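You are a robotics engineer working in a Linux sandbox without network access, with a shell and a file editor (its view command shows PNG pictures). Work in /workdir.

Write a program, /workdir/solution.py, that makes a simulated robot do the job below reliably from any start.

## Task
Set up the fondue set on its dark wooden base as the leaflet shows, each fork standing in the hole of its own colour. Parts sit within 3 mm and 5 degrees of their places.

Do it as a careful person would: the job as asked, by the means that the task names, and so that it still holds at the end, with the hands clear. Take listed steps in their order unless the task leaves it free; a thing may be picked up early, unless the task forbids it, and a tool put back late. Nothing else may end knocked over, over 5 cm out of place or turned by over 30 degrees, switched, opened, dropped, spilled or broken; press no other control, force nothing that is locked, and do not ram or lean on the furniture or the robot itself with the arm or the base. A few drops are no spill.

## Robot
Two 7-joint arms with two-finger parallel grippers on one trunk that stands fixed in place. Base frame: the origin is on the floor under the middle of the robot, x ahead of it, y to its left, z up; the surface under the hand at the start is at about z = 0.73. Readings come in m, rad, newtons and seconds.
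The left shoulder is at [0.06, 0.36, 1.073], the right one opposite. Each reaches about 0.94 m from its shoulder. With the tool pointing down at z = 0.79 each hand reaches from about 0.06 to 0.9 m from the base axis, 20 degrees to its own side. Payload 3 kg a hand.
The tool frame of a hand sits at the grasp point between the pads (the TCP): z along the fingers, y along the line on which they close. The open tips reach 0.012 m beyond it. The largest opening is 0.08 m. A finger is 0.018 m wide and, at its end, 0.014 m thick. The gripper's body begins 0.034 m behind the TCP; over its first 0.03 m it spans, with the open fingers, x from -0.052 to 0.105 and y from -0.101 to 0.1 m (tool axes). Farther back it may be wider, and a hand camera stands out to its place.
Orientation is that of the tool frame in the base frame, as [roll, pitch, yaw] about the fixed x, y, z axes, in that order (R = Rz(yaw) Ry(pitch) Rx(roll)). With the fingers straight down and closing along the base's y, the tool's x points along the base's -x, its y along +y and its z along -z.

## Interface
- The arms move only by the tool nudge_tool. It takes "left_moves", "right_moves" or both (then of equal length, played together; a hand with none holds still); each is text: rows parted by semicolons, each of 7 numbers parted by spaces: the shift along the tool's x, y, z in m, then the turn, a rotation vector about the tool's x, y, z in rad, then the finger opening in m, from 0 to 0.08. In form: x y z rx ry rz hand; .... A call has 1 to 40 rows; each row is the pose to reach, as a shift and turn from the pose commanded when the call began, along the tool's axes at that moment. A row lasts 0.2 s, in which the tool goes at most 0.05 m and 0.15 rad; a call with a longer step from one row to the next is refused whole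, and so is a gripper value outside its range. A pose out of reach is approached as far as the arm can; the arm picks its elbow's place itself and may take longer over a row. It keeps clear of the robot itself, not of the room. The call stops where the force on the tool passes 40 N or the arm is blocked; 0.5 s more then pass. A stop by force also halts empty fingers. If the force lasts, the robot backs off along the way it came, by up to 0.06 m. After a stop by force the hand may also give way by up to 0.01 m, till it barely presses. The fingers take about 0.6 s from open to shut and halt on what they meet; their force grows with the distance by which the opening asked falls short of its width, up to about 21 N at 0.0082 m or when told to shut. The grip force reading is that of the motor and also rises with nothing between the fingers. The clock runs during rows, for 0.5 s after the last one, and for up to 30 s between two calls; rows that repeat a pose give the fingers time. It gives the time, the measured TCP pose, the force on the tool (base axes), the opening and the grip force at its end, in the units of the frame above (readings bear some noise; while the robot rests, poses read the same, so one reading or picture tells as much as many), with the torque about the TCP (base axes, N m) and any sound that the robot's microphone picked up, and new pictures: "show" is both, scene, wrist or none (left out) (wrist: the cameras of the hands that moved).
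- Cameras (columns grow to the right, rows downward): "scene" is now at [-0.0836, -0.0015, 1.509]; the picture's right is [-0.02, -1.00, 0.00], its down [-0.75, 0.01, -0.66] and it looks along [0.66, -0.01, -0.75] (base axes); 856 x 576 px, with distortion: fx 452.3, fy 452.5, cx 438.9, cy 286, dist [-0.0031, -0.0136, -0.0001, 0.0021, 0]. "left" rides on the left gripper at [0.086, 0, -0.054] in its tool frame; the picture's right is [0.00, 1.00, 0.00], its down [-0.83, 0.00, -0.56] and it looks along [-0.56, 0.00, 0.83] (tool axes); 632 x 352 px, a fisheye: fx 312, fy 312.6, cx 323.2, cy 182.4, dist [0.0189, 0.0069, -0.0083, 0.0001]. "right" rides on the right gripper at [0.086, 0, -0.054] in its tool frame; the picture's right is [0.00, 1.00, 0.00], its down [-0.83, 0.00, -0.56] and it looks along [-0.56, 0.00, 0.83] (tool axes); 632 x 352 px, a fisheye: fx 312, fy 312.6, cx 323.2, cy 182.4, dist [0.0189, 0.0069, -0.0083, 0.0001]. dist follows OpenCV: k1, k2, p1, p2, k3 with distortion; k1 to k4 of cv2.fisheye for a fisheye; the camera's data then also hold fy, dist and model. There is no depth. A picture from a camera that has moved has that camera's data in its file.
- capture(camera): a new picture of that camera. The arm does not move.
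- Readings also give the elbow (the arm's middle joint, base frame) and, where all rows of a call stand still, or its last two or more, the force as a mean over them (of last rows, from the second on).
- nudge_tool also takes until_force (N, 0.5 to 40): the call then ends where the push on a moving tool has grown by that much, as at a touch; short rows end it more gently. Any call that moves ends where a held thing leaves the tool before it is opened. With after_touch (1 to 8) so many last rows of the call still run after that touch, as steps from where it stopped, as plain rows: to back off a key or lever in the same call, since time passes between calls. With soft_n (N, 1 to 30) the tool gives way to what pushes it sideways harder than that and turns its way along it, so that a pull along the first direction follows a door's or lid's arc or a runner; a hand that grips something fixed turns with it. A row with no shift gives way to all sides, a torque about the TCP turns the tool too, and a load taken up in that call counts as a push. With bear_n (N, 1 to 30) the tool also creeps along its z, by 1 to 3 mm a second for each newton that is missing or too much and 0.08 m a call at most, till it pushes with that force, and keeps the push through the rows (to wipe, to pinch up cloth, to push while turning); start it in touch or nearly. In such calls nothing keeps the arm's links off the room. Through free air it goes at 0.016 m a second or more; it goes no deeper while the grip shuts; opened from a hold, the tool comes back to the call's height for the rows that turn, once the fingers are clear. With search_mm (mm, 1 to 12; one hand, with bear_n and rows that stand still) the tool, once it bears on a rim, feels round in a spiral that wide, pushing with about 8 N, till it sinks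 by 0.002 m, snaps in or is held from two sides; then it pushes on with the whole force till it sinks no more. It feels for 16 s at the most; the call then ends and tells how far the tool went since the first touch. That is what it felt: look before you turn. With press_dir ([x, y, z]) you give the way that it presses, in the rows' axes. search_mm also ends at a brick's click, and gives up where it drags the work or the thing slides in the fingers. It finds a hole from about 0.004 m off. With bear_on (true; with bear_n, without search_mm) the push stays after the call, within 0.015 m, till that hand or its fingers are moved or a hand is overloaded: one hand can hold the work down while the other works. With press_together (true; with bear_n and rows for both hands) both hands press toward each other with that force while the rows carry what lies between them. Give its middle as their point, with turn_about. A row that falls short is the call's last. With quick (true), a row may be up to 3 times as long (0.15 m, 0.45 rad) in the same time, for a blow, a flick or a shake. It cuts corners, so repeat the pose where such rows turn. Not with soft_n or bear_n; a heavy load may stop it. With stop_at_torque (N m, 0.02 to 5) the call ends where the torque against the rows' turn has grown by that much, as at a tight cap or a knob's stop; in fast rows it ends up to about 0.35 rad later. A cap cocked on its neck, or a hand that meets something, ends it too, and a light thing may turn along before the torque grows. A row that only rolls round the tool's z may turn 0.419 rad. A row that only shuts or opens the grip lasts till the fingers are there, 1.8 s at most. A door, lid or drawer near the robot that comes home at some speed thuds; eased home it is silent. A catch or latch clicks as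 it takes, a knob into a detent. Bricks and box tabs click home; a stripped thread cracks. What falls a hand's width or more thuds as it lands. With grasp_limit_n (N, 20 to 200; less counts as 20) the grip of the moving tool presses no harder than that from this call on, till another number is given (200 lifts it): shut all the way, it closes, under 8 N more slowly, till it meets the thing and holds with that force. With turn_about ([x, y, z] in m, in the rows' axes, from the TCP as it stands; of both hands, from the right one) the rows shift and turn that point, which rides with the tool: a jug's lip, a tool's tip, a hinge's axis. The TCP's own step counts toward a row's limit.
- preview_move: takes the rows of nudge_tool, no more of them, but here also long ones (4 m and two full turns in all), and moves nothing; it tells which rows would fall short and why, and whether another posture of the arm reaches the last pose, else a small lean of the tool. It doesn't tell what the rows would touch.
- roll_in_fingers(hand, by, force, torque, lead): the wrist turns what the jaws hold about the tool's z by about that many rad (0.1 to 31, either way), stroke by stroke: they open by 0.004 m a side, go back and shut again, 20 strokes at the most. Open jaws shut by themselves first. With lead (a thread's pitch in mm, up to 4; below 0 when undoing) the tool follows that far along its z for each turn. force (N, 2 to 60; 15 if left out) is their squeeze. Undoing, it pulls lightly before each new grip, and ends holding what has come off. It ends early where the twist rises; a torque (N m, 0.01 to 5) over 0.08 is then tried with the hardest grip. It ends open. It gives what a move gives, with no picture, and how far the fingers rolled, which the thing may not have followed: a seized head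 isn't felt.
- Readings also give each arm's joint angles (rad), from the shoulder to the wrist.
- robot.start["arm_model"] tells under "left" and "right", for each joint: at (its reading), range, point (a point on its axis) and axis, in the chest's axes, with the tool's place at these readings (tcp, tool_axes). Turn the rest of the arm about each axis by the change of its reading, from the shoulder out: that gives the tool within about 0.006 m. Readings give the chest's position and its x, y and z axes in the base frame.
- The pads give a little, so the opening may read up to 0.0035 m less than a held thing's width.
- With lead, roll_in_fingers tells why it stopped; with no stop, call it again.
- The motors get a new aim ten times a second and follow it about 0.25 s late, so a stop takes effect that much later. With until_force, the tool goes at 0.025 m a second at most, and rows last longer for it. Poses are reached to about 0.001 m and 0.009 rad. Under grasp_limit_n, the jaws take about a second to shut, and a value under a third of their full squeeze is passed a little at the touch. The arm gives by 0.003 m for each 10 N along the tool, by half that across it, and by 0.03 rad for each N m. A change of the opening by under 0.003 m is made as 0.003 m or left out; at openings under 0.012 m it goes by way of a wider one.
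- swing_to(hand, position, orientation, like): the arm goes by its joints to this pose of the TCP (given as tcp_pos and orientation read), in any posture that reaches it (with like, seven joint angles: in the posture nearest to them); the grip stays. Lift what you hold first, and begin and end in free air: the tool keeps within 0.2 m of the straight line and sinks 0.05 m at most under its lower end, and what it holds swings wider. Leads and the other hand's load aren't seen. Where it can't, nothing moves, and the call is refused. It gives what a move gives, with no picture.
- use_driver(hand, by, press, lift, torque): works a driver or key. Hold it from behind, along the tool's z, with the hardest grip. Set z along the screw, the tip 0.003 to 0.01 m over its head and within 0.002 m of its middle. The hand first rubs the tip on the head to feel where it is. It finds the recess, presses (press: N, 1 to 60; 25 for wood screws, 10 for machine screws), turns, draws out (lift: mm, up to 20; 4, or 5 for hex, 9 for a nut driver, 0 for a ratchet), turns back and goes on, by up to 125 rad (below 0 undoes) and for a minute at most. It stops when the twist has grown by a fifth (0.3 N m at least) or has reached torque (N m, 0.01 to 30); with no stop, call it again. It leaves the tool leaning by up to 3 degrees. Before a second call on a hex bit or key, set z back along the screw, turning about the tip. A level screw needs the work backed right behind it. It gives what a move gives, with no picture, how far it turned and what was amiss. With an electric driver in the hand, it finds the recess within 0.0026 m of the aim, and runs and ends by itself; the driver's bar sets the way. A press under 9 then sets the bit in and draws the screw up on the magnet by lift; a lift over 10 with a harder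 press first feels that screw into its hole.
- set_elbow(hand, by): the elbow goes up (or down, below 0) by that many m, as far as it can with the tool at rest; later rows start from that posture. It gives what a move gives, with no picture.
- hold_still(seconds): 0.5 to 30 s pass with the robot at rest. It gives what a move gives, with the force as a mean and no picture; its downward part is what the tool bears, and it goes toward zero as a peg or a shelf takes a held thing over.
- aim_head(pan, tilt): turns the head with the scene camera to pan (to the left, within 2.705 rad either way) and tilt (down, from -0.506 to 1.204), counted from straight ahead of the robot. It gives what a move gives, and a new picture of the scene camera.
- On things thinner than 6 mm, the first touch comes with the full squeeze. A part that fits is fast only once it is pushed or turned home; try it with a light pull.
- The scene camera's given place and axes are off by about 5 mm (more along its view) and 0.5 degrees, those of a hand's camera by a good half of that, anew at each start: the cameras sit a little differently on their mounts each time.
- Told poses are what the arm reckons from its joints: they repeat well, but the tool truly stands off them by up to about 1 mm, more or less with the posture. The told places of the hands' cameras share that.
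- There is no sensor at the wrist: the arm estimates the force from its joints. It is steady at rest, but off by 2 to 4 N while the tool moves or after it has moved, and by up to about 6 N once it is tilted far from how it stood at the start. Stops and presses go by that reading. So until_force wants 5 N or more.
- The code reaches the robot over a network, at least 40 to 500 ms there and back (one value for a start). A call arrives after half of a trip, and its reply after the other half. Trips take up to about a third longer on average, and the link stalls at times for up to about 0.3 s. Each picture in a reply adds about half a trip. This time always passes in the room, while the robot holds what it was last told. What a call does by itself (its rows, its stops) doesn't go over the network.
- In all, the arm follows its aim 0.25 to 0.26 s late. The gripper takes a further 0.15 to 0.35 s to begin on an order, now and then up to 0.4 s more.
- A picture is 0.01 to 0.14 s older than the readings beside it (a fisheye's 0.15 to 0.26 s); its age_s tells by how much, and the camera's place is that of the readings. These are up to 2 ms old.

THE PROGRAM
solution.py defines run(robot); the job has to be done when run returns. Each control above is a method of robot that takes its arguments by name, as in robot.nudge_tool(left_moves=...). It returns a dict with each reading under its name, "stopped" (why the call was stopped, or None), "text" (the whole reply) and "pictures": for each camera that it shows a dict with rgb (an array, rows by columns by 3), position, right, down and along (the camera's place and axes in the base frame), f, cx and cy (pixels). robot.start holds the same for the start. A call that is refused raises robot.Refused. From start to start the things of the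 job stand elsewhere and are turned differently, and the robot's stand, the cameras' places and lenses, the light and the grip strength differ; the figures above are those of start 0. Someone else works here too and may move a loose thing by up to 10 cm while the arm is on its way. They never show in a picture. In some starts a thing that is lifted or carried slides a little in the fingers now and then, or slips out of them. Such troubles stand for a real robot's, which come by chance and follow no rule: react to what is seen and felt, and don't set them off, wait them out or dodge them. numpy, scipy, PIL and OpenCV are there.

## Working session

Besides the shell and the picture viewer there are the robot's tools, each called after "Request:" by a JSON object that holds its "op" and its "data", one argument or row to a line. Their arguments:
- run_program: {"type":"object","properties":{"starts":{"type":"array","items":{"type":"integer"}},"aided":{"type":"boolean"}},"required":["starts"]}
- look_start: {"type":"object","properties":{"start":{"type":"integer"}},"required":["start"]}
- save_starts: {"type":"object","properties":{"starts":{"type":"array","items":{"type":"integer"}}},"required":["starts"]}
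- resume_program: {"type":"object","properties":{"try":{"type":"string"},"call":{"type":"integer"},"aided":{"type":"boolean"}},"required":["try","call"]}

Start 0 reads:
clock: 0.0
left_tcp_pos: [0.5113, 0.3191, 1.0421]
left_orientation: [3.142, 0.0, 3.141]
left_contact_force: [0.0, 0.0, 0.0]
left_torque: [0.0, 0.0, 0.0]
left_gripper_width: 0.08
left_grasp_force: 0.1
left_joint angles: [0.005, -0.25, 0.082, 2.424, 0.024, 0.965, 0.072]
left_elbow: [0.0618, 0.3529, 1.4001]
right_tcp_pos: [0.5488, -0.1328, 1.0289]
right_orientation: [3.141, 0.0, 3.14]
right_contact_force: [0.0, 0.0, 0.0]
right_torque: [0.0, 0.0, 0.0]
right_gripper_width: 0.08
right_grasp_force: 0.2
right_joint angles: [0.361, 0.019, 0.073, 2.159, -0.003, 0.963, 0.438]
right_elbow: [0.1411, -0.3231, 1.3871]
chest position: [0.0, 0.0001, 1.0731]
chest axes: [[1.0, 0.0004, 0.0], [-0.0004, 1.0, 0.0], [0.0, 0.0, 1.0]]
head pan, tilt: [-0.017, 0.852]
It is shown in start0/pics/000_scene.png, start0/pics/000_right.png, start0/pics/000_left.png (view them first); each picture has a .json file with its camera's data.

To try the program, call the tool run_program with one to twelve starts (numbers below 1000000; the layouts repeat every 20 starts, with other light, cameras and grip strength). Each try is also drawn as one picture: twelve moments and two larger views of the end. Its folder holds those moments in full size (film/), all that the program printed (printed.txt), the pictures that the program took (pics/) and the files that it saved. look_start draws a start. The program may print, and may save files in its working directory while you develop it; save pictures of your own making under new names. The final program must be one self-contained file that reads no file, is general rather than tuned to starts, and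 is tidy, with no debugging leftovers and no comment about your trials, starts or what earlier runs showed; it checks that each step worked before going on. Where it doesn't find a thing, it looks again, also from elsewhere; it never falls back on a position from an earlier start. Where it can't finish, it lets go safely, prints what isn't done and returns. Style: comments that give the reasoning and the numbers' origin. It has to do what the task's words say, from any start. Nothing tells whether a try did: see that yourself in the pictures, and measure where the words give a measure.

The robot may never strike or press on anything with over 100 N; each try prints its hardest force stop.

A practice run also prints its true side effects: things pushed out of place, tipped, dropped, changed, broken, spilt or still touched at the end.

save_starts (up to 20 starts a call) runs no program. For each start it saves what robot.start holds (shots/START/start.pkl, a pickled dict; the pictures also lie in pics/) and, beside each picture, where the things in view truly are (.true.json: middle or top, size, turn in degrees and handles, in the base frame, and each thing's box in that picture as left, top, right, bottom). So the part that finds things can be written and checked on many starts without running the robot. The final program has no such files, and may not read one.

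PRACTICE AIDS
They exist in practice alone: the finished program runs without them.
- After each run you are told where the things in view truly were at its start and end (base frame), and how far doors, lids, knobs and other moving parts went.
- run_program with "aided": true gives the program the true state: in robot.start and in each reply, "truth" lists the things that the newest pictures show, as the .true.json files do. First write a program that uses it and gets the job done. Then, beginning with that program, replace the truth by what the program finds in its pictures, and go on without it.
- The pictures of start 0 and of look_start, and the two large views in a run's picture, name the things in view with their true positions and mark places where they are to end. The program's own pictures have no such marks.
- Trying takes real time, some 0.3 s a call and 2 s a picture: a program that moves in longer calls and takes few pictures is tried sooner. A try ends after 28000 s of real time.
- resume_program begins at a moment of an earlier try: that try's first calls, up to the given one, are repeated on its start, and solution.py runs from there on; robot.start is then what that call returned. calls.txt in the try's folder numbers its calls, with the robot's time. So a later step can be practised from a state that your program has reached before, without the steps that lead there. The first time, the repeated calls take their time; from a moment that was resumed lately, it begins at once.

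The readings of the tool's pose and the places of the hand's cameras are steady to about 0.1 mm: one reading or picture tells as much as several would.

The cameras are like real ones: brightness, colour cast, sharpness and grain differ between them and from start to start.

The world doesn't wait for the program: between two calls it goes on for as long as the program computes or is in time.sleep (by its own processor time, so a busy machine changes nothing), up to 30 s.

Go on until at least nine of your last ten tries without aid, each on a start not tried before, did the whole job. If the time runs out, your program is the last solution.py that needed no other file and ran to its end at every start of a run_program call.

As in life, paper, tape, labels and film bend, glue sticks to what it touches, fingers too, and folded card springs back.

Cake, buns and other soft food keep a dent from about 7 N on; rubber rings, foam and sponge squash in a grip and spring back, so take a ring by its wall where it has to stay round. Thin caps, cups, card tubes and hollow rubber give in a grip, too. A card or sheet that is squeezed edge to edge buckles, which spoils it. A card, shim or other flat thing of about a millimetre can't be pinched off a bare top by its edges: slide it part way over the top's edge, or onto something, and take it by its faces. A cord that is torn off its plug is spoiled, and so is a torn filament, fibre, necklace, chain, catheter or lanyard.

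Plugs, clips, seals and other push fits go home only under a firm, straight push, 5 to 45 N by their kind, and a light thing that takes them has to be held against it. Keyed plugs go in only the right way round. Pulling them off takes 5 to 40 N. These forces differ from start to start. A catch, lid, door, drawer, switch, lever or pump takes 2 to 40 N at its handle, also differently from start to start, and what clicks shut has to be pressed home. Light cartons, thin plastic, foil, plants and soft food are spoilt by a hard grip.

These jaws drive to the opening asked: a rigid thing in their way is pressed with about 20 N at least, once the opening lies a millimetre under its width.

```bash
cd /workdir; ls -laR . | head -50; cat start0/pics/*.json; nproc; python3 -V; python3 -c "import cv2, numpy, scipy; print(cv2.__version__, numpy.__version__, scipy.__version__)"
```

```text
.:
total 16
drwxr-xr-x  4 agent agent 4096 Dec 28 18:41 .
drwxr-xr-x 22 root  root  4096 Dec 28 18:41 ..
drwxr-xr-x  2 agent agent 4096 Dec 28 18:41 pics
drwxr-xr-x  3 agent agent 4096 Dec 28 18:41 start0

./pics:
total 8
drwxr-xr-x 2 agent agent 4096 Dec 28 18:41 .
drwxr-xr-x 4 agent agent 4096 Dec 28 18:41 ..

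./start0:
total 12
drwxr-xr-x 3 agent agent 4096 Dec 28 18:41 .
drwxr-xr-x 4 agent agent 4096 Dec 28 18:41 ..
drwxr-xr-x 2 agent agent 4096 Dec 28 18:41 pics

./start0/pics:
total 1436
drwxr-xr-x 2 agent agent   4096 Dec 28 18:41 .
drwxr-xr-x 3 agent agent   4096 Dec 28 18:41 ..
-rw-r--r-- 1 agent agent    269 Jan  1  1970 000_left.json
-rw-r--r-- 1 agent agent 381017 Jan  1  1970 000_left.png
-rw-r--r-- 1 agent agent    274 Jan  1  1970 000_right.json
-rw-r--r-- 1 agent agent 384799 Jan  1  1970 000_right.png
-rw-r--r-- 1 agent agent    279 Jan  1  1970 000_scene.json
-rw-r--r-- 1 agent agent 678021 Jan  1  1970 000_scene.png
{"position": [0.4253, 0.3193, 1.0963], "right": [-0.0021, 1.0, -0.0005], "down": [0.8265, 0.0019, 0.563], "along": [0.563, 0.0008, -0.8266], "f": 312.0, "cx": 323.2, "cy": 182.4, "fy": 312.6, "dist": [0.0189, 0.0069, -0.0083, 0.0001], "model": "fisheye", "age_s": 0.23}{"position": [0.4618, -0.1327, 1.0828], "right": [-0.0001, 1.0, -0.0006], "down": [0.8266, 0.0004, 0.5628], "along": [0.5628, -0.0005, -0.8266], "f": 312.0, "cx": 323.2, "cy": 182.4, "fy": 312.6, "dist": [0.0189, 0.0069, -0.0083, 0.0001], "model": "fisheye", "age_s": 0.207}{"position": [-0.0836, -0.0015, 1.509], "right": [-0.0173, -0.9999, 0.0], "down": [-0.7528, 0.013, -0.6582], "along": [0.6581, -0.0114, -0.7529], "f": 452.3, "cx": 438.9, "cy": 286.0, "fy": 452.5, "dist": [-0.0031, -0.0136, -0.0001, 0.0021, 0], "model": "radial", "age_s": 0.047}2
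Python 3.13.15
4.12.0 2.3.5 1.16.1
```

View /workdir/start0/pics/000_scene.png

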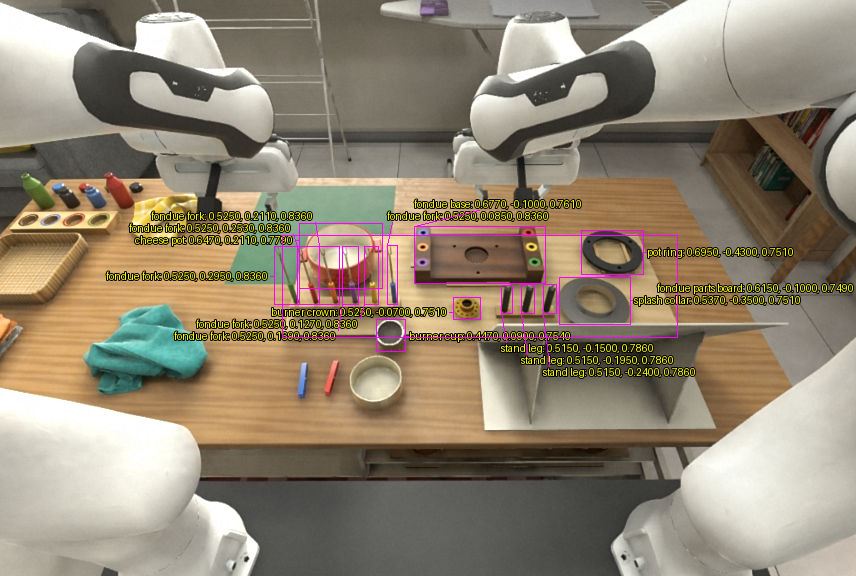

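View /workdir/start0/pics/000_right.png

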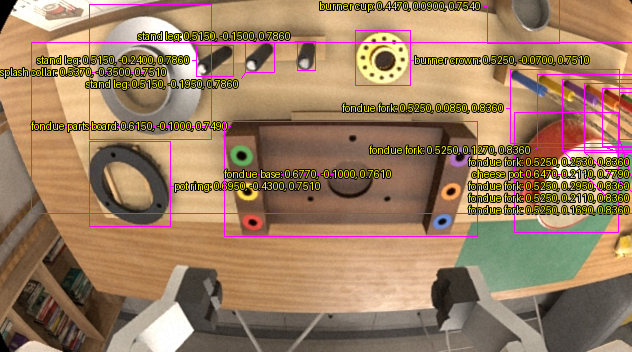

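View /workdir/start0/pics/000_left.png

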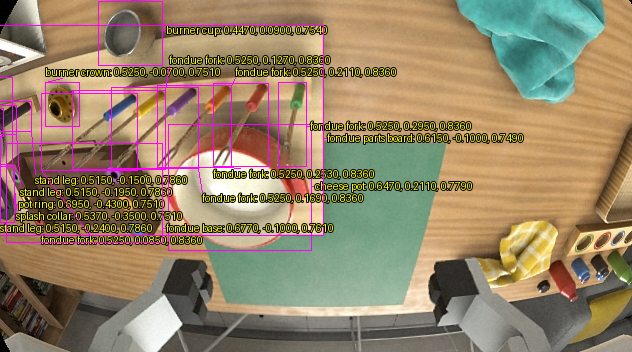

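Request:
{"op": "save_starts", "data": {
  "starts": [0,1,2,3,4,5,6,7,8,9,10,11,12,13,14,15,16,17,18,19]
}}

```text
shots/0: start.pkl, pics/000_scene.true.json, pics/000_right.true.json, pics/000_left.true.json
shots/1: start.pkl, pics/000_scene.true.json, pics/000_right.true.json, pics/000_left.true.json
shots/2: start.pkl, pics/000_scene.true.json, pics/000_right.true.json, pics/000_left.true.json
shots/3: start.pkl, pics/000_scene.true.json, pics/000_right.true.json, pics/000_left.true.json
shots/4: start.pkl, pics/000_scene.true.json, pics/000_right.true.json, pics/000_left.true.json
shots/5: start.pkl, pics/000_scene.true.json, pics/000_right.true.json, pics/000_left.true.json
shots/6: start.pkl, pics/000_scene.true.json, pics/000_right.true.json, pics/000_left.true.json
shots/7: start.pkl, pics/000_scene.true.json, pics/000_right.true.json, pics/000_left.true.json
shots/8: start.pkl, pics/000_scene.true.json, pics/000_right.true.json, pics/000_left.true.json
shots/9: start.pkl, pics/000_scene.true.json, pics/000_right.true.json, pics/000_left.true.json
shots/10: start.pkl, pics/000_scene.true.json, pics/000_right.true.json, pics/000_left.true.json
shots/11: start.pkl, pics/000_scene.true.json, pics/000_right.true.json, pics/000_left.true.json
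shots/12: start.pkl, pics/000_scene.true.json, pics/000_right.true.json, pics/000_left.true.json
shots/13: start.pkl, pics/000_scene.true.json, pics/000_right.true.json, pics/000_left.true.json
shots/14: start.pkl, pics/000_scene.true.json, pics/000_right.true.json, pics/000_left.true.json
shots/15: start.pkl, pics/000_scene.true.json, pics/000_right.true.json, pics/000_left.true.json
shots/16: start.pkl, pics/000_scene.true.json, pics/000_right.true.json, pics/000_left.true.json
shots/17: start.pkl, pics/000_scene.true.json, pics/000_right.true.json, pics/000_left.true.json
shots/18: start.pkl, pics/000_scene.true.json, pics/000_right.true.json, pics/000_left.true.json
shots/19: start.pkl, pics/000_scene.true.json, pics/000_right.true.json, pics/000_left.true.json
```

Request:
{"op": "look_start", "data": {
  "start": 1
}}

```text
clock: 0.0
left_tcp_pos: [0.609, 0.2839, 1.0826]
left_orientation: [-3.142, -0.002, 3.142]
left_contact_force: [0.0, 0.0, 0.0]
left_torque: [0.0, 0.0, 0.0]
left_gripper_width: 0.08
left_grasp_force: 0.0
left_joint angles: [0.063, 0.012, 0.075, 2.023, -0.002, 1.107, 0.138]
left_elbow: [0.145, 0.3479, 1.3879]
right_tcp_pos: [0.4899, -0.1984, 1.0896]
right_orientation: [-3.142, -0.002, -3.142]
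right_contact_force: [0.0, 0.0, 0.0]
right_torque: [0.0, 0.0, 0.0]
right_gripper_width: 0.08
right_grasp_force: 0.0
right_joint angles: [0.185, -0.283, 0.164, 2.325, 0.051, 1.098, 0.318]
right_elbow: [0.048, -0.349, 1.3989]
chest position: [-0.0, 0.0001, 1.073]
chest axes: [[1.0, 0.0, 0.0], [0.0, 1.0, 0.0], [0.0, 0.0, 1.0]]
head pan, tilt: [-0.255, 0.869]
pictures: runs/002_start1/pics/000_scene.png, runs/002_start1/pics/000_right.png, runs/002_start1/pics/000_left.png
```

```bash
cd /workdir; ls shots/0 shots/0/pics; cat shots/0/pics/000_scene.true.json; echo; python3 -c "
import pickle
d=pickle.load(open('shots/0/start.pkl','rb'))
for k,v in d.items():
    if k=='pictures':
        for c,p in v.items(): print(c,{a:(b if a!='rgb' else b.shape) for a,b in p.items()})
    else: print(k,repr(v))
"
```

```text
shots/0:
pics
start.pkl

shots/0/pics:
000_left.json
000_left.png
000_left.true.json
000_right.json
000_right.png
000_right.true.json
000_scene.json
000_scene.png
000_scene.true.json
{"time_s": 0.0, "things": [{"name": "burner cup", "centre": [0.447, 0.09, 0.754], "size": [0.056, 0.056, 0.036], "yaw": -26.0, "tilt": 15, "foot_top_z": [0.727, 0.781], "box": [376, 319, 405, 351]}, {"name": "burner crown", "centre": [0.525, -0.07, 0.751], "size": [0.058, 0.058, 0.024], "yaw": 90.0, "tilt": 0, "foot_top_z": [0.739, 0.763], "box": [453, 297, 480, 319]}, {"name": "stand leg", "centre": [0.515, -0.15, 0.786], "size": [0.015, 0.015, 0.087], "yaw": 90.0, "tilt": 0, "foot_top_z": [0.742, 0.829], "box": [501, 285, 512, 313]}, {"name": "stand leg", "centre": [0.515, -0.195, 0.786], "size": [0.015, 0.015, 0.087], "yaw": 90.0, "tilt": 0, "foot_top_z": [0.742, 0.829], "box": [521, 284, 534, 313]}, {"name": "stand leg", "centre": [0.515, -0.24, 0.786], "size": [0.015, 0.015, 0.087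], "yaw": 90.0, "tilt": 0, "foot_top_z": [0.742, 0.829], "box": [543, 284, 556, 313]}, {"name": "pot ring", "centre": [0.695, -0.43, 0.751], "size": [0.142, 0.142, 0.009], "yaw": 90.0, "tilt": 0, "foot_top_z": [0.747, 0.756], "box": [581, 230, 643, 274]}, {"name": "cheese pot", "centre": [0.647, 0.211, 0.779], "size": [0.15, 0.184, 0.079], "yaw": -169.0, "tilt": 0, "foot_top_z": [0.739, 0.818], "box": [299, 223, 382, 288]}, {"name": "splash collar", "centre": [0.537, -0.35, 0.751], "size": [0.152, 0.152, 0.024], "yaw": 90.0, "tilt": 0, "foot_top_z": [0.739, 0.763], "box": [559, 277, 630, 324]}, {"name": "fondue fork", "centre": [0.525, 0.253, 0.836], "size": [0.011, 0.011, 0.194], "yaw": 90.0, "tilt": 0, "foot_top_z": [0.739, 0.933], "box": [297, 246, 319, 304]}, {"name": "fondue fork", "centre": [0.525, 0.127, 0.836], "size": [0.011, 0.011, 0.194], "yaw": 90.0, "tilt": 0, "foot_top_z": [0.739, 0.933], "box": [364, 246, 378, 304]}, {"name": "fondue fork", "centre": [0.525, 0.295, 0.836], "size": [0.011, 0.011, 0.194], "yaw": 90.0, "tilt": 0, "foot_top_z": [0.739, 0.933], "box": [274, 246, 299, 304]}, {"name": "fondue fork", "centre": [0.525, 0.085, 0.836], "size": [0.011, 0.011, 0.194], "yaw": 90.0, "tilt": 0, "foot_top_z": [0.739, 0.933], "box": [387, 245, 397, 304]}, {"name": "fondue fork", "centre": [0.525, 0.211, 0.836], "size": [0.011, 0.011, 0.194], "yaw": 90.0, "tilt": 0, "foot_top_z": [0.739, 0.933], "box": [319, 246, 339, 304]}, {"name": "fondue fork", "centre": [0.525, 0.169, 0.836], "size": [0.011, 0.011, 0.194], "yaw": 90.0, "tilt": 0, "foot_top_z": [0.739, 0.933], "box": [342, 246, 358, 304]}, {"name": "fondue parts board", "centre": [0.615, -0.1, 0.749], "size": [0.84, 0.31, 0.039], "yaw": 90.0, "tilt": 0, "foot_top_z": [0.73, 0.769], "box": [282, 235, 677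, 337]}, {"name": "fondue base", "centre": [0.677, -0.1, 0.761], "size": [0.29, 0.15, 0.045], "yaw": 90.0, "tilt": 0, "foot_top_z": [0.739, 0.784], "box": [414, 226, 545, 283]}]}
stopped None
text 'clock: 0.0\nleft_tcp_pos: [0.5113, 0.3191, 1.0421]\nleft_orientation: [3.142, 0.0, 3.141]\nleft_contact_force: [0.0, 0.0, 0.0]\nleft_torque: [0.0, 0.0, 0.0]\nleft_gripper_width: 0.08\nleft_grasp_force: 0.1\nleft_joint angles: [0.005, -0.25, 0.082, 2.424, 0.024, 0.965, 0.072]\nleft_elbow: [0.0618, 0.3529, 1.4001]\nright_tcp_pos: [0.5488, -0.1328, 1.0289]\nright_orientation: [3.141, 0.0, 3.14]\nright_contact_force: [0.0, 0.0, 0.0]\nright_torque: [0.0, 0.0, 0.0]\nright_gripper_width: 0.08\nright_grasp_force: 0.2\nright_joint angles: [0.361, 0.019, 0.073, 2.159, -0.003, 0.963, 0.438]\nright_elbow: [0.1411, -0.3231, 1.3871]\nchest position: [0.0, 0.0001, 1.0731]\nchest axes: [[1.0, 0.0004, 0.0], [-0.0004, 1.0, 0.0], [0.0, 0.0, 1.0]]\nhead pan, tilt: [-0.017, 0.852]'
clock 0.0
left_tcp_pos [0.5113, 0.3191, 1.0421]
left_orientation [3.142, 0.0, 3.141]
left_contact_force [0.0, 0.0, 0.0]
left_torque [0.0, 0.0, 0.0]
left_gripper_width 0.08
left_grasp_force 0.1
left_joint angles [0.005, -0.25, 0.082, 2.424, 0.024, 0.965, 0.072]
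left_elbow [0.0618, 0.3529, 1.4001]
right_tcp_pos [0.5488, -0.1328, 1.0289]
right_orientation [3.141, 0.0, 3.14]
right_contact_force [0.0, 0.0, 0.0]
right_torque [0.0, 0.0, 0.0]
right_gripper_width 0.08
right_grasp_force 0.2
right_joint angles [0.361, 0.019, 0.073, 2.159, -0.003, 0.963, 0.438]
right_elbow [0.1411, -0.3231, 1.3871]
chest position [0.0, 0.0001, 1.0731]
chest axes [[1.0, 0.0004, 0.0], [-0.0004, 1.0, 0.0], [0.0, 0.0, 1.0]]
head pan, tilt [-0.017, 0.852]
scene {'position': array([-8.360e-02, -1.500e-03,  1.509e+00]), 'right': array([-0.0173, -0.9999,  0.    ]), 'down': array([-0.7528,  0.013 , -0.6582]), 'along': array([ 0.6581, -0.0114, -0.7529]), 'f': 452.3, 'cx': 438.9, 'cy': 286.0, 'fy': 452.5, 'dist': array([-0.0031, -0.0136, -0.0001,  0.0021,  0.    ]), 'model': 'radial', 'age_s': 0.047, 'rgb': (576, 856, 3)}
right {'position': array([ 0.4618, -0.1327,  1.0828]), 'right': array([-1.e-04,  1.e+00, -6.e-04]), 'down': array([8.266e-01, 4.000e-04, 5.628e-01]), 'along': array([ 5.628e-01, -5.000e-04, -8.266e-01]), 'f': 312.0, 'cx': 323.2, 'cy': 182.4, 'fy': 312.6, 'dist': array([ 0.0189,  0.0069, -0.0083,  0.0001]), 'model': 'fisheye', 'age_s': 0.207, 'rgb': (352, 632, 3)}
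left {'position': array([0.4253, 0.3193, 1.0963]), 'right': array([-2.1e-03,  1.0e+00, -5.0e-04]), 'down': array([0.8265, 0.0019, 0.563 ]), 'along': array([ 5.630e-01,  8.000e-04, -8.266e-01]), 'f': 312.0, 'cx': 323.2, 'cy': 182.4, 'fy': 312.6, 'dist': array([ 0.0189,  0.0069, -0.0083,  0.0001]), 'model': 'fisheye', 'age_s': 0.23, 'rgb': (352, 632, 3)}
arm_model {'left': {'at': [0.00541, -0.24923, 0.08221, 2.42444, 0.02496, 0.96552, 0.07138], 'range': [[-2.86234, 2.86234], [-1.72788, 1.72788], [-2.86234, 2.86234], [0.10472, 3.03687], [-2.86234, 2.86234], [-0.57596, 3.12414], [-3.64774, 2.07694]], 'point': [[0.06, 0.36, 0.0], [0.06, 0.36, 0.0], [-0.018, 0.3604, 0.3062], [0.0617, 0.3532, 0.3265], [0.4234, 0.3254, 0.1759], [0.4234, 0.3254, 0.1759], [0.5112, 0.3191, 0.069]], 'axis': [[0.0, 0.0, -1.0], [0.0054, 1.0, 0.0], [0.2467, -0.0013, -0.9691], [0.0851, 0.9962, 0.0203], [-0.8204, 0.0585, 0.5688], [0.0709, 0.9975, -0.0002], [-0.0003, 0.0003, 1.0]], 'slides': [False, False, False, False, False, False, False], 'tcp': [0.5112, 0.3191, -0.031], 'tool_axes': [[-1.0, -0.0004, -0.0003], [-0.0004, 1.0, -0.0003], [0.0003, -0.0003, -1.0]]}, 'right': {'at': [0.36128, 0.01885, 0.074, 2.1595, -0.00297, 0.96307, 0.43843], 'range': [[-2.86234, 2.86234], [-1.72788, 1.72788], [-2.86234, 2.86234], [0.10472, 3.03687], [-2.86234, 2.86234], [-0.57596, 3.12414], [-3.64774, 2.07694]], 'point': [[0.06, -0.36, 0.0], [0.06, -0.36, 0.0], [0.0656, -0.3579, 0.3159], [0.1404, -0.3231, 0.3144], [0.4689, -0.1701, 0.1629], [0.4689, -0.1701, 0.1629], [0.5487, -0.133, 0.0559]], 'axis': [[0.0, 0.0, 1.0], [-0.3535, 0.9354, 0.0], [0.0177, 0.0067, 0.9998], [-0.4216, 0.9068, 0.0014], [0.7442, 0.3469, -0.5709], [-0.4232, 0.9061, -0.001], [0.0006, -0.0008, -1.0]], 'slides': [False, False, False, False, False, False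, False], 'tcp': [0.5488, -0.133, -0.0441], 'tool_axes': [[-1.0, 0.0014, -0.0006], [0.0014, 1.0, -0.0008], [0.0006, -0.0008, -1.0]]}}
```

View /workdir/shots/0/pics/000_scene.png

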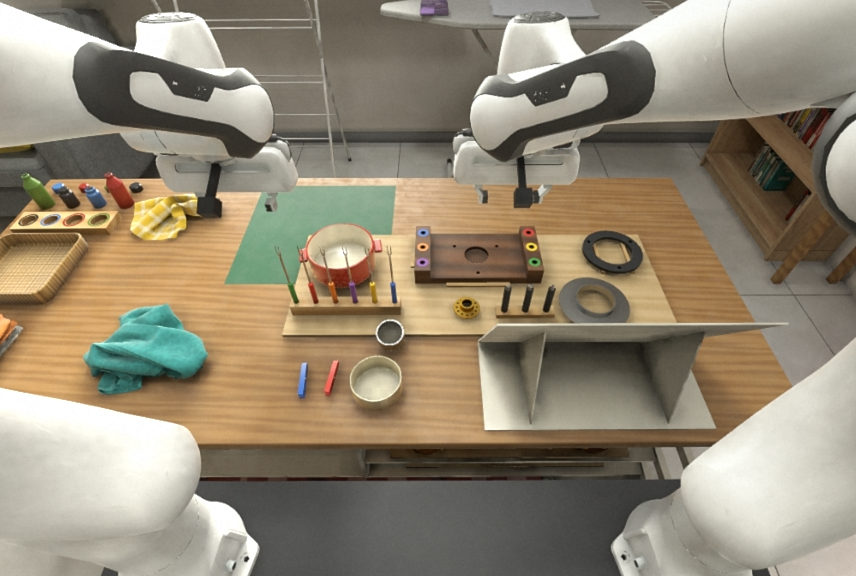

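View /workdir/runs/002_start1/pics/000_scene.png

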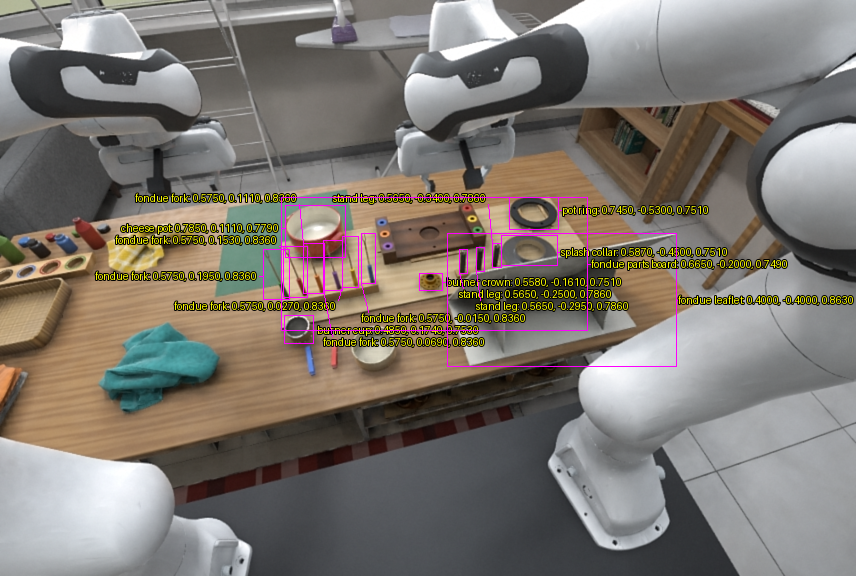

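```bash
cd /workdir; cat > tools_truth.py <<'E'
import json,glob
def truth(s):
    T=[]
    for c in ['scene','left','right']:
        for t in json.load(open(f'shots/{s}/pics/000_{c}.true.json'))['things']:
            if not any(u['name']==t['name'] and u['centre']==t['centre'] for u in T): T.append(t)
    return T
if __name__=='__main__':
    import pickle
    for s in range(20):
        d=pickle.load(open(f'shots/{s}/start.pkl','rb'))
        print('==',s,d['left_tcp_pos'],d['right_tcp_pos'],d['head pan, tilt'],d['chest position'])
        T=truth(s)
        for t in sorted(T,key=lambda t:(t['name'],t['centre'][1])):
            if s<1 or t['name'] not in ('fondue fork','stand leg'): print('  ',t['name'],t['centre'],t['size'],t['yaw'],t['tilt'],t['foot_top_z'])
        print('   forks',sorted([tuple(t['centre'][:2]) for t in T if t['name']=='fondue fork']))
        print('   legs',sorted([tuple(t['centre'][:2]) for t in T if t['name']=='stand leg']))
E
python3 tools_truth.py
python3 -c "
from PIL import Image
for k in range(0,20,10):
    W=Image.new('RGB',(2*800,5*330))
    for i in range(10):
        im=Image.open(f'shots/{k+i}/pics/000_scene.png').crop((30,130,830,460))
        W.paste(im,((i%2)*800,(i//2)*330))
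    W.save(f'/tmp/m{k}.png')
"
```

```text
== 0 [0.5113, 0.3191, 1.0421] [0.5488, -0.1328, 1.0289] [-0.017, 0.852] [0.0, 0.0001, 1.0731]
   burner crown [0.525, -0.07, 0.751] [0.058, 0.058, 0.024] 90.0 0 [0.739, 0.763]
   burner cup [0.447, 0.09, 0.754] [0.056, 0.056, 0.036] -26.0 15 [0.727, 0.781]
   cheese pot [0.647, 0.211, 0.779] [0.15, 0.184, 0.079] -169.0 0 [0.739, 0.818]
   fondue base [0.677, -0.1, 0.761] [0.29, 0.15, 0.045] 90.0 0 [0.739, 0.784]
   fondue fork [0.525, 0.085, 0.836] [0.011, 0.011, 0.194] 90.0 0 [0.739, 0.933]
   fondue fork [0.525, 0.127, 0.836] [0.011, 0.011, 0.194] 90.0 0 [0.739, 0.933]
   fondue fork [0.525, 0.169, 0.836] [0.011, 0.011, 0.194] 90.0 0 [0.739, 0.933]
   fondue fork [0.525, 0.211, 0.836] [0.011, 0.011, 0.194] 90.0 0 [0.739, 0.933]
   fondue fork [0.525, 0.253, 0.836] [0.011, 0.011, 0.194] 90.0 0 [0.739, 0.933]
   fondue fork [0.525, 0.295, 0.836] [0.011, 0.011, 0.194] 90.0 0 [0.739, 0.933]
   fondue parts board [0.615, -0.1, 0.749] [0.84, 0.31, 0.039] 90.0 0 [0.73, 0.769]
   pot ring [0.695, -0.43, 0.751] [0.142, 0.142, 0.009] 90.0 0 [0.747, 0.756]
   splash collar [0.537, -0.35, 0.751] [0.152, 0.152, 0.024] 90.0 0 [0.739, 0.763]
   stand leg [0.515, -0.24, 0.786] [0.015, 0.015, 0.087] 90.0 0 [0.742, 0.829]
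   stand leg [0.515, -0.195, 0.786] [0.015, 0.015, 0.087] 90.0 0 [0.742, 0.829]
   stand leg [0.515, -0.15, 0.786] [0.015, 0.015, 0.087] 90.0 0 [0.742, 0.829]
   forks [(0.525, 0.085), (0.525, 0.127), (0.525, 0.169), (0.525, 0.211), (0.525, 0.253), (0.525, 0.295)]
   legs [(0.515, -0.24), (0.515, -0.195), (0.515, -0.15)]
== 1 [0.609, 0.2839, 1.0826] [0.4899, -0.1984, 1.0896] [-0.255, 0.869] [-0.0, 0.0001, 1.073]
   burner crown [0.558, -0.161, 0.751] [0.058, 0.058, 0.024] 37.0 0 [0.739, 0.763]
   burner cup [0.485, 0.174, 0.753] [0.056, 0.056, 0.036] -177.0 10 [0.73, 0.776]
   cheese pot [0.785, 0.111, 0.779] [0.15, 0.184, 0.079] 134.0 0 [0.739, 0.818]
   fondue leaflet [0.4, -0.4, 0.863] [0.42, 0.193, 0.265] 90.0 0 [0.73, 0.995]
   fondue parts board [0.665, -0.2, 0.749] [0.84, 0.31, 0.039] 90.0 0 [0.73, 0.769]
   pot ring [0.745, -0.53, 0.751] [0.142, 0.142, 0.009] 90.0 0 [0.747, 0.756]
   splash collar [0.587, -0.45, 0.751] [0.152, 0.152, 0.024] 90.0 0 [0.739, 0.763]
   forks [(0.575, -0.015), (0.575, 0.027), (0.575, 0.069), (0.575, 0.111), (0.575, 0.153), (0.575, 0.195)]
   legs [(0.565, -0.34), (0.565, -0.295), (0.565, -0.25)]
== 2 [0.5885, 0.1943, 1.074] [0.5692, -0.2009, 1.0724] [-0.098, 0.826] [0.0001, 0.0001, 1.0732]
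   burner crown [0.493, -0.062, 0.747] [0.058, 0.058, 0.024] -62.0 14 [0.726, 0.768]
   burner cup [0.517, 0.054, 0.757] [0.056, 0.056, 0.036] -14.0 0 [0.739, 0.775]
   cheese pot [0.737, 0.11, 0.779] [0.15, 0.184, 0.079] 102.0 0 [0.739, 0.818]
   fondue leaflet [0.398, -0.364, 0.863] [0.42, 0.193, 0.265] 90.0 0 [0.73, 0.995]
   fondue parts board [0.665, -0.15, 0.749] [0.84, 0.31, 0.039] 90.0 0 [0.73, 0.769]
   pot ring [0.745, -0.48, 0.751] [0.142, 0.142, 0.009] 90.0 0 [0.747, 0.756]
   splash collar [0.587, -0.4, 0.751] [0.152, 0.152, 0.024] 90.0 0 [0.739, 0.763]
   forks [(0.575, 0.035), (0.575, 0.077), (0.575, 0.119), (0.575, 0.161), (0.575, 0.203), (0.575, 0.245)]
   legs [(0.565, -0.29), (0.565, -0.245), (0.565, -0.2)]
== 3 [0.4957, 0.2944, 1.0777] [0.6304, -0.2707, 1.0582] [-0.12, 0.855] [-0.0001, -0.0001, 1.0731]
   burner crown [0.551, -0.088, 0.751] [0.058, 0.058, 0.024] -102.0 0 [0.739, 0.763]
   burner cup [0.463, 0.13, 0.757] [0.056, 0.056, 0.036] -61.0 0 [0.739, 0.775]
   cheese pot [0.656, 0.201, 0.779] [0.15, 0.184, 0.079] -174.0 0 [0.739, 0.818]
   fondue base [0.677, -0.15, 0.761] [0.29, 0.15, 0.045] 90.0 0 [0.739, 0.784]
   fondue parts board [0.615, -0.15, 0.749] [0.84, 0.31, 0.039] 90.0 0 [0.73, 0.769]
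   pot ring [0.695, -0.48, 0.751] [0.142, 0.142, 0.009] 90.0 0 [0.747, 0.756]
   splash collar [0.537, -0.4, 0.751] [0.152, 0.152, 0.024] 90.0 0 [0.739, 0.763]
   forks [(0.525, 0.035), (0.525, 0.077), (0.525, 0.119), (0.525, 0.161), (0.525, 0.203), (0.525, 0.245)]
   legs [(0.515, -0.29), (0.515, -0.245), (0.515, -0.2)]
== 4 [0.6186, 0.2427, 1.0151] [0.5665, -0.3197, 1.0644] [-0.002, 0.812] [0.0, 0.0, 1.073]
   burner crown [0.809, -0.124, 0.747] [0.058, 0.058, 0.024] 44.0 13 [0.726, 0.768]
   burner cup [0.713, 0.04, 0.757] [0.056, 0.056, 0.036] -103.0 0 [0.739, 0.775]
   cheese pot [0.484, -0.259, 0.779] [0.15, 0.184, 0.079] -173.0 0 [0.739, 0.818]
   fondue base [0.573, 0.05, 0.761] [0.29, 0.15, 0.045] -90.0 0 [0.739, 0.784]
   fondue leaflet [0.9, 0.25, 0.863] [0.42, 0.193, 0.265] -90.0 0 [0.73, 0.995]
   pot ring [0.555, 0.38, 0.751] [0.142, 0.142, 0.009] -90.0 0 [0.747, 0.756]
   splash collar [0.713, 0.3, 0.751] [0.152, 0.152, 0.024] -90.0 0 [0.739, 0.763]
   forks [(0.725, -0.345), (0.725, -0.303), (0.725, -0.261), (0.725, -0.219), (0.725, -0.177), (0.725, -0.135)]
   legs [(0.735, 0.1), (0.735, 0.145), (0.735, 0.19)]
== 5 [0.5111, 0.2388, 0.9974] [0.6504, -0.2501, 1.0004] [-0.014, 0.836] [-0.0, 0.0, 1.0729]
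   burner crown [0.528, -0.088, 0.751] [0.058, 0.058, 0.024] 3.0 0 [0.739, 0.763]
   burner cup [0.461, 0.082, 0.757] [0.056, 0.056, 0.036] -78.0 0 [0.739, 0.775]
   cheese pot [0.716, 0.18, 0.779] [0.15, 0.184, 0.079] 14.0 0 [0.739, 0.818]
   fondue base [0.677, -0.1, 0.761] [0.29, 0.15, 0.045] 90.0 0 [0.739, 0.784]
   peg [0.36, 0.2, 0.738] [0.072, 0.01, 0.016] 174.0 0 [0.73, 0.746]
   pot ring [0.695, -0.43, 0.751] [0.142, 0.142, 0.009] 90.0 0 [0.747, 0.756]
   splash collar [0.537, -0.35, 0.751] [0.152, 0.152, 0.024] 90.0 0 [0.739, 0.763]
   forks [(0.525, 0.085), (0.525, 0.127), (0.525, 0.169), (0.525, 0.211), (0.525, 0.253), (0.525, 0.295)]
   legs [(0.515, -0.24), (0.515, -0.195), (0.515, -0.15)]
== 6 [0.6368, 0.2134, 1.0605] [0.5142, -0.2228, 1.015] [-0.213, 0.853] [-0.0, 0.0, 1.0731]
   burner crown [0.525, -0.17, 0.751] [0.058, 0.058, 0.024] 90.0 0 [0.739, 0.763]
   burner cup [0.474, 0.131, 0.757] [0.056, 0.056, 0.036] -103.0 0 [0.739, 0.775]
   cheese pot [0.708, 0.087, 0.779] [0.15, 0.184, 0.079] 159.0 0 [0.739, 0.818]
   fondue base [0.677, -0.2, 0.761] [0.29, 0.15, 0.045] 90.0 0 [0.739, 0.784]
   fondue parts board [0.615, -0.2, 0.749] [0.84, 0.31, 0.039] 90.0 0 [0.73, 0.769]
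   pot ring [0.695, -0.53, 0.751] [0.142, 0.142, 0.009] 90.0 0 [0.747, 0.756]
   splash collar [0.537, -0.45, 0.751] [0.152, 0.152, 0.024] 90.0 0 [0.739, 0.763]
   forks [(0.525, -0.015), (0.525, 0.027), (0.525, 0.069), (0.525, 0.111), (0.525, 0.153), (0.525, 0.195)]
   legs [(0.515, -0.34), (0.515, -0.295), (0.515, -0.25)]
== 7 [0.6347, 0.2759, 1.0353] [0.4909, -0.2187, 1.0278] [-0.093, 0.846] [-0.0001, 0.0, 1.0731]
   burner crown [0.552, -0.129, 0.751] [0.058, 0.058, 0.024] -163.0 0 [0.739, 0.763]
   burner cup [0.438, -0.082, 0.753] [0.056, 0.056, 0.036] 134.0 11 [0.728, 0.778]
   cheese pot [0.706, 0.232, 0.779] [0.15, 0.184, 0.079] -54.0 0 [0.739, 0.818]
   fondue leaflet [0.35, -0.35, 0.863] [0.42, 0.193, 0.265] 90.0 0 [0.73, 0.995]
   fondue parts board [0.615, -0.15, 0.749] [0.84, 0.31, 0.039] 90.0 0 [0.73, 0.769]
   pot ring [0.695, -0.48, 0.751] [0.142, 0.142, 0.009] 90.0 0 [0.747, 0.756]
   splash collar [0.537, -0.4, 0.751] [0.152, 0.152, 0.024] 90.0 0 [0.739, 0.763]
   forks [(0.525, 0.035), (0.525, 0.077), (0.525, 0.119), (0.525, 0.161), (0.525, 0.203), (0.525, 0.245)]
   legs [(0.515, -0.29), (0.515, -0.245), (0.515, -0.2)]
== 8 [0.5018, 0.218, 1.0649] [0.5217, -0.1929, 1.0574] [0.012, 0.792] [-0.0001, -0.0, 1.0729]
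   burner crown [0.554, 0.149, 0.75] [0.058, 0.058, 0.024] -169.0 21 [0.726, 0.773]
   burner cup [0.53, -0.008, 0.748] [0.056, 0.056, 0.036] -167.0 0 [0.73, 0.766]
   cheese pot [0.755, 0.278, 0.779] [0.15, 0.184, 0.079] -171.0 0 [0.739, 0.818]
   fondue leaflet [0.45, -0.3, 0.863] [0.42, 0.193, 0.265] 90.0 0 [0.73, 0.995]
   peg [0.46, 0.2, 0.738] [0.072, 0.01, 0.016] 174.0 0 [0.73, 0.746]
   pot ring [0.795, -0.43, 0.751] [0.142, 0.142, 0.009] 90.0 0 [0.747, 0.756]
   splash collar [0.637, -0.35, 0.751] [0.152, 0.152, 0.024] 90.0 0 [0.739, 0.763]
   forks [(0.625, 0.085), (0.625, 0.127), (0.625, 0.169), (0.625, 0.211), (0.625, 0.253), (0.625, 0.295)]
   legs [(0.615, -0.24), (0.615, -0.195), (0.615, -0.15)]
== 9 [0.4711, 0.2282, 1.0827] [0.5452, -0.2111, 1.0834] [-0.134, 0.836] [-0.0, -0.0001, 1.073]
   burner crown [0.575, -0.12, 0.751] [0.058, 0.058, 0.024] 90.0 0 [0.739, 0.763]
   burner cup [0.483, -0.076, 0.752] [0.056, 0.056, 0.036] -36.0 10 [0.728, 0.777]
   cheese pot [0.786, 0.206, 0.779] [0.15, 0.184, 0.079] -134.0 0 [0.739, 0.818]
   fondue leaflet [0.4, -0.35, 0.863] [0.42, 0.193, 0.265] 90.0 0 [0.73, 0.995]
   peg [0.405, 0.205, 0.738] [0.072, 0.01, 0.016] -175.0 0 [0.73, 0.746]
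   pot ring [0.745, -0.48, 0.751] [0.142, 0.142, 0.009] 90.0 0 [0.747, 0.756]
   splash collar [0.587, -0.4, 0.751] [0.152, 0.152, 0.024] 90.0 0 [0.739, 0.763]
   forks [(0.575, 0.035), (0.575, 0.077), (0.575, 0.119), (0.575, 0.161), (0.575, 0.203), (0.575, 0.245)]
   legs [(0.565, -0.29), (0.565, -0.245), (0.565, -0.2)]
== 10 [0.6554, 0.219, 1.049] [0.608, -0.2887, 0.9892] [-0.136, 0.791] [0.0001, -0.0, 1.073]
   burner crown [0.625, -0.12, 0.751] [0.058, 0.058, 0.024] 90.0 0 [0.739, 0.763]
   burner cup [0.547, -0.032, 0.754] [0.056, 0.056, 0.036] -19.0 15 [0.728, 0.781]
   cheese pot [0.784, 0.103, 0.779] [0.15, 0.184, 0.079] 75.0 0 [0.739, 0.818]
   fondue leaflet [0.45, -0.35, 0.863] [0.42, 0.193, 0.265] 90.0 0 [0.73, 0.995]
   fondue parts board [0.715, -0.15, 0.749] [0.84, 0.31, 0.039] 90.0 0 [0.73, 0.769]
   pot ring [0.795, -0.48, 0.751] [0.142, 0.142, 0.009] 90.0 0 [0.747, 0.756]
   splash collar [0.637, -0.4, 0.751] [0.152, 0.152, 0.024] 90.0 0 [0.739, 0.763]
   forks [(0.625, 0.035), (0.625, 0.077), (0.625, 0.119), (0.625, 0.161), (0.625, 0.203), (0.625, 0.245)]
   legs [(0.615, -0.29), (0.615, -0.245), (0.615, -0.2)]
== 11 [0.4669, 0.2315, 1.0415] [0.5751, -0.2103, 1.0464] [-0.005, 0.862] [-0.0, -0.0001, 1.073]
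   burner crown [0.525, -0.07, 0.751] [0.058, 0.058, 0.024] 90.0 0 [0.739, 0.763]
   burner cup [0.447, -0.037, 0.754] [0.056, 0.056, 0.036] -92.0 15 [0.729, 0.779]
   cheese pot [0.731, 0.224, 0.779] [0.15, 0.184, 0.079] -77.0 0 [0.739, 0.818]
   peg [0.36, 0.2, 0.738] [0.072, 0.01, 0.016] 174.0 0 [0.73, 0.746]
   peg [0.355, 0.255, 0.738] [0.072, 0.01, 0.016] -175.0 0 [0.73, 0.746]
   pot ring [0.695, -0.43, 0.751] [0.142, 0.142, 0.009] 90.0 0 [0.747, 0.756]
   splash collar [0.537, -0.35, 0.751] [0.152, 0.152, 0.024] 90.0 0 [0.739, 0.763]
   forks [(0.525, 0.085), (0.525, 0.127), (0.525, 0.169), (0.525, 0.211), (0.525, 0.253), (0.525, 0.295)]
   legs [(0.515, -0.24), (0.515, -0.195), (0.515, -0.15)]
== 12 [0.4616, 0.2793, 1.051] [0.6486, -0.1495, 0.9865] [0.061, 0.836] [-0.0002, 0.0, 1.0728]
   burner crown [0.45, 0.106, 0.748] [0.058, 0.058, 0.024] -153.0 17 [0.725, 0.771]
   burner cup [0.466, 0.21, 0.757] [0.056, 0.056, 0.036] 140.0 0 [0.739, 0.775]
   cheese pot [0.669, 0.327, 0.779] [0.15, 0.184, 0.079] -20.0 0 [0.739, 0.818]
   fondue base [0.677, -0.05, 0.761] [0.29, 0.15, 0.045] 90.0 0 [0.739, 0.784]
   fondue parts board [0.615, -0.05, 0.749] [0.84, 0.31, 0.039] 90.0 0 [0.73, 0.769]
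   pot ring [0.695, -0.38, 0.751] [0.142, 0.142, 0.009] 90.0 0 [0.747, 0.756]
   splash collar [0.537, -0.3, 0.751] [0.152, 0.152, 0.024] 90.0 0 [0.739, 0.763]
   forks [(0.525, 0.135), (0.525, 0.177), (0.525, 0.219), (0.525, 0.261), (0.525, 0.303), (0.525, 0.345)]
   legs [(0.515, -0.19), (0.515, -0.145), (0.515, -0.1)]
== 13 [0.5292, 0.296, 1.0747] [0.4079, -0.0494, 1.0864] [-0.028, 0.869] [-0.0, 0.0, 1.0729]
   burner crown [0.438, 0.014, 0.747] [0.058, 0.058, 0.024] 125.0 12 [0.726, 0.767]
   burner cup [0.467, 0.183, 0.757] [0.056, 0.056, 0.036] -133.0 0 [0.739, 0.775]
   cheese pot [0.715, 0.303, 0.779] [0.15, 0.184, 0.079] 54.0 0 [0.739, 0.818]
   fondue leaflet [0.35, -0.25, 0.863] [0.42, 0.193, 0.265] 90.0 0 [0.73, 0.995]
   peg [0.355, 0.305, 0.738] [0.072, 0.01, 0.016] -175.0 0 [0.73, 0.746]
   pot ring [0.695, -0.38, 0.751] [0.142, 0.142, 0.009] 90.0 0 [0.747, 0.756]
   splash collar [0.537, -0.3, 0.751] [0.152, 0.152, 0.024] 90.0 0 [0.739, 0.763]
   forks [(0.525, 0.135), (0.525, 0.177), (0.525, 0.219), (0.525, 0.261), (0.525, 0.303), (0.525, 0.345)]
   legs [(0.515, -0.19), (0.515, -0.145), (0.515, -0.1)]
== 14 [0.5256, 0.2587, 1.0803] [0.5164, -0.2076, 1.0432] [-0.07, 0.84] [-0.0, 0.0001, 1.0729]
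   burner crown [0.48, -0.016, 0.742] [0.058, 0.058, 0.024] 96.0 0 [0.73, 0.754]
   burner cup [0.59, -0.081, 0.757] [0.056, 0.056, 0.036] 36.0 0 [0.739, 0.775]
   cheese pot [0.803, 0.189, 0.779] [0.15, 0.184, 0.079] 26.0 0 [0.739, 0.818]
   fondue leaflet [0.4, -0.3, 0.863] [0.42, 0.193, 0.265] 90.0 0 [0.73, 0.995]
   fondue parts board [0.665, -0.1, 0.749] [0.84, 0.31, 0.039] 90.0 0 [0.73, 0.769]
   pot ring [0.745, -0.43, 0.751] [0.142, 0.142, 0.009] 90.0 0 [0.747, 0.756]
   splash collar [0.587, -0.35, 0.751] [0.152, 0.152, 0.024] 90.0 0 [0.739, 0.763]
   forks [(0.575, 0.085), (0.575, 0.127), (0.575, 0.169), (0.575, 0.211), (0.575, 0.253), (0.575, 0.295)]
   legs [(0.565, -0.24), (0.565, -0.195), (0.565, -0.15)]
== 15 [0.5594, 0.3544, 1.0338] [0.6744, -0.1795, 1.0133] [-0.056, 0.846] [-0.0001, -0.0001, 1.073]
   burner crown [0.594, 0.059, 0.751] [0.058, 0.058, 0.024] -144.0 0 [0.739, 0.763]
   burner cup [0.481, 0.031, 0.752] [0.056, 0.056, 0.036] -64.0 10 [0.728, 0.776]
   cheese pot [0.828, 0.233, 0.778] [0.15, 0.184, 0.079] -165.0 12 [0.719, 0.836]
   fondue base [0.727, -0.05, 0.761] [0.29, 0.15, 0.045] 90.0 0 [0.739, 0.784]
   fondue parts board [0.665, -0.05, 0.749] [0.84, 0.31, 0.039] 90.0 0 [0.73, 0.769]
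   pot ring [0.745, -0.38, 0.751] [0.142, 0.142, 0.009] 90.0 0 [0.747, 0.756]
   splash collar [0.587, -0.3, 0.751] [0.152, 0.152, 0.024] 90.0 0 [0.739, 0.763]
   forks [(0.575, 0.135), (0.575, 0.177), (0.575, 0.219), (0.575, 0.261), (0.575, 0.303), (0.575, 0.345)]
   legs [(0.565, -0.19), (0.565, -0.145), (0.565, -0.1)]
== 16 [0.4317, 0.327, 1.0429] [0.5145, -0.1525, 1.0027] [-0.056, 0.794] [0.0002, -0.0, 1.0731]
   burner crown [0.648, 0.016, 0.751] [0.058, 0.058, 0.024] 106.0 0 [0.739, 0.763]
   burner cup [0.553, 0.081, 0.756] [0.056, 0.056, 0.036] 30.0 19 [0.726, 0.785]
   cheese pot [0.82, 0.277, 0.779] [0.15, 0.184, 0.079] 87.0 0 [0.739, 0.818]
   fondue leaflet [0.45, -0.25, 0.863] [0.42, 0.193, 0.265] 90.0 0 [0.73, 0.995]
   peg [0.455, 0.305, 0.738] [0.072, 0.01, 0.016] -175.0 0 [0.73, 0.746]
   pot ring [0.795, -0.38, 0.751] [0.142, 0.142, 0.009] 90.0 0 [0.747, 0.756]
   splash collar [0.637, -0.3, 0.751] [0.152, 0.152, 0.024] 90.0 0 [0.739, 0.763]
   forks [(0.625, 0.135), (0.625, 0.177), (0.625, 0.219), (0.625, 0.261), (0.625, 0.303), (0.625, 0.345)]
   legs [(0.615, -0.19), (0.615, -0.145), (0.615, -0.1)]
== 17 [0.5238, 0.2475, 1.0175] [0.5056, -0.2209, 1.0418] [-0.096, 0.864] [-0.0003, 0.0001, 1.0731]
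   burner crown [0.439, -0.018, 0.747] [0.058, 0.058, 0.024] -55.0 12 [0.726, 0.767]
   burner cup [0.557, -0.079, 0.757] [0.056, 0.056, 0.036] 9.0 0 [0.739, 0.775]
   cheese pot [0.75, 0.181, 0.779] [0.15, 0.184, 0.079] 7.0 0 [0.739, 0.818]
   fondue leaflet [0.35, -0.3, 0.863] [0.42, 0.193, 0.265] 90.0 0 [0.73, 0.995]
   peg [0.355, 0.255, 0.738] [0.072, 0.01, 0.016] -175.0 0 [0.73, 0.746]
   pot ring [0.695, -0.43, 0.751] [0.142, 0.142, 0.009] 90.0 0 [0.747, 0.756]
   splash collar [0.537, -0.35, 0.751] [0.152, 0.152, 0.024] 90.0 0 [0.739, 0.763]
   forks [(0.525, 0.085), (0.525, 0.127), (0.525, 0.169), (0.525, 0.211), (0.525, 0.253), (0.525, 0.295)]
   legs [(0.515, -0.24), (0.515, -0.195), (0.515, -0.15)]
== 18 [0.5645, 0.3547, 1.0751] [0.5117, -0.1129, 1.0117] [0.007, 0.836] [0.0002, -0.0001, 1.0731]
   burner crown [0.497, 0.06, 0.751] [0.058, 0.058, 0.024] 149.0 0 [0.739, 0.763]
   burner cup [0.454, 0.238, 0.756] [0.056, 0.056, 0.036] 128.0 19 [0.726, 0.786]
   cheese pot [0.708, 0.3, 0.779] [0.15, 0.184, 0.079] -31.0 0 [0.739, 0.818]
   fondue leaflet [0.35, -0.25, 0.863] [0.42, 0.193, 0.265] 90.0 0 [0.73, 0.995]
   fondue parts board [0.615, -0.05, 0.749] [0.84, 0.31, 0.039] 90.0 0 [0.73, 0.769]
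   pot ring [0.695, -0.38, 0.751] [0.142, 0.142, 0.009] 90.0 0 [0.747, 0.756]
   splash collar [0.537, -0.3, 0.751] [0.152, 0.152, 0.024] 90.0 0 [0.739, 0.763]
   forks [(0.525, 0.135), (0.525, 0.177), (0.525, 0.219), (0.525, 0.261), (0.525, 0.303), (0.525, 0.345)]
   legs [(0.515, -0.19), (0.515, -0.145), (0.515, -0.1)]
== 19 [0.4586, 0.2756, 1.0569] [0.5327, -0.1289, 1.0106] [-0.054, 0.838] [0.0001, 0.0001, 1.0731]
   burner crown [0.543, -0.064, 0.751] [0.058, 0.058, 0.024] 143.0 0 [0.739, 0.763]
   burner cup [0.586, 0.106, 0.757] [0.056, 0.056, 0.036] 97.0 0 [0.739, 0.775]
   cheese pot [0.652, 0.262, 0.779] [0.15, 0.184, 0.079] -164.0 0 [0.739, 0.818]
   fondue base [0.677, -0.1, 0.761] [0.29, 0.15, 0.045] 90.0 0 [0.739, 0.784]
   fondue parts board [0.615, -0.1, 0.749] [0.84, 0.31, 0.039] 90.0 0 [0.73, 0.769]
   pot ring [0.695, -0.43, 0.751] [0.142, 0.142, 0.009] 90.0 0 [0.747, 0.756]
   splash collar [0.537, -0.35, 0.751] [0.152, 0.152, 0.024] 90.0 0 [0.739, 0.763]
   forks [(0.525, 0.085), (0.525, 0.127), (0.525, 0.169), (0.525, 0.211), (0.525, 0.253), (0.525, 0.295)]
   legs [(0.515, -0.24), (0.515, -0.195), (0.515, -0.15)]
```

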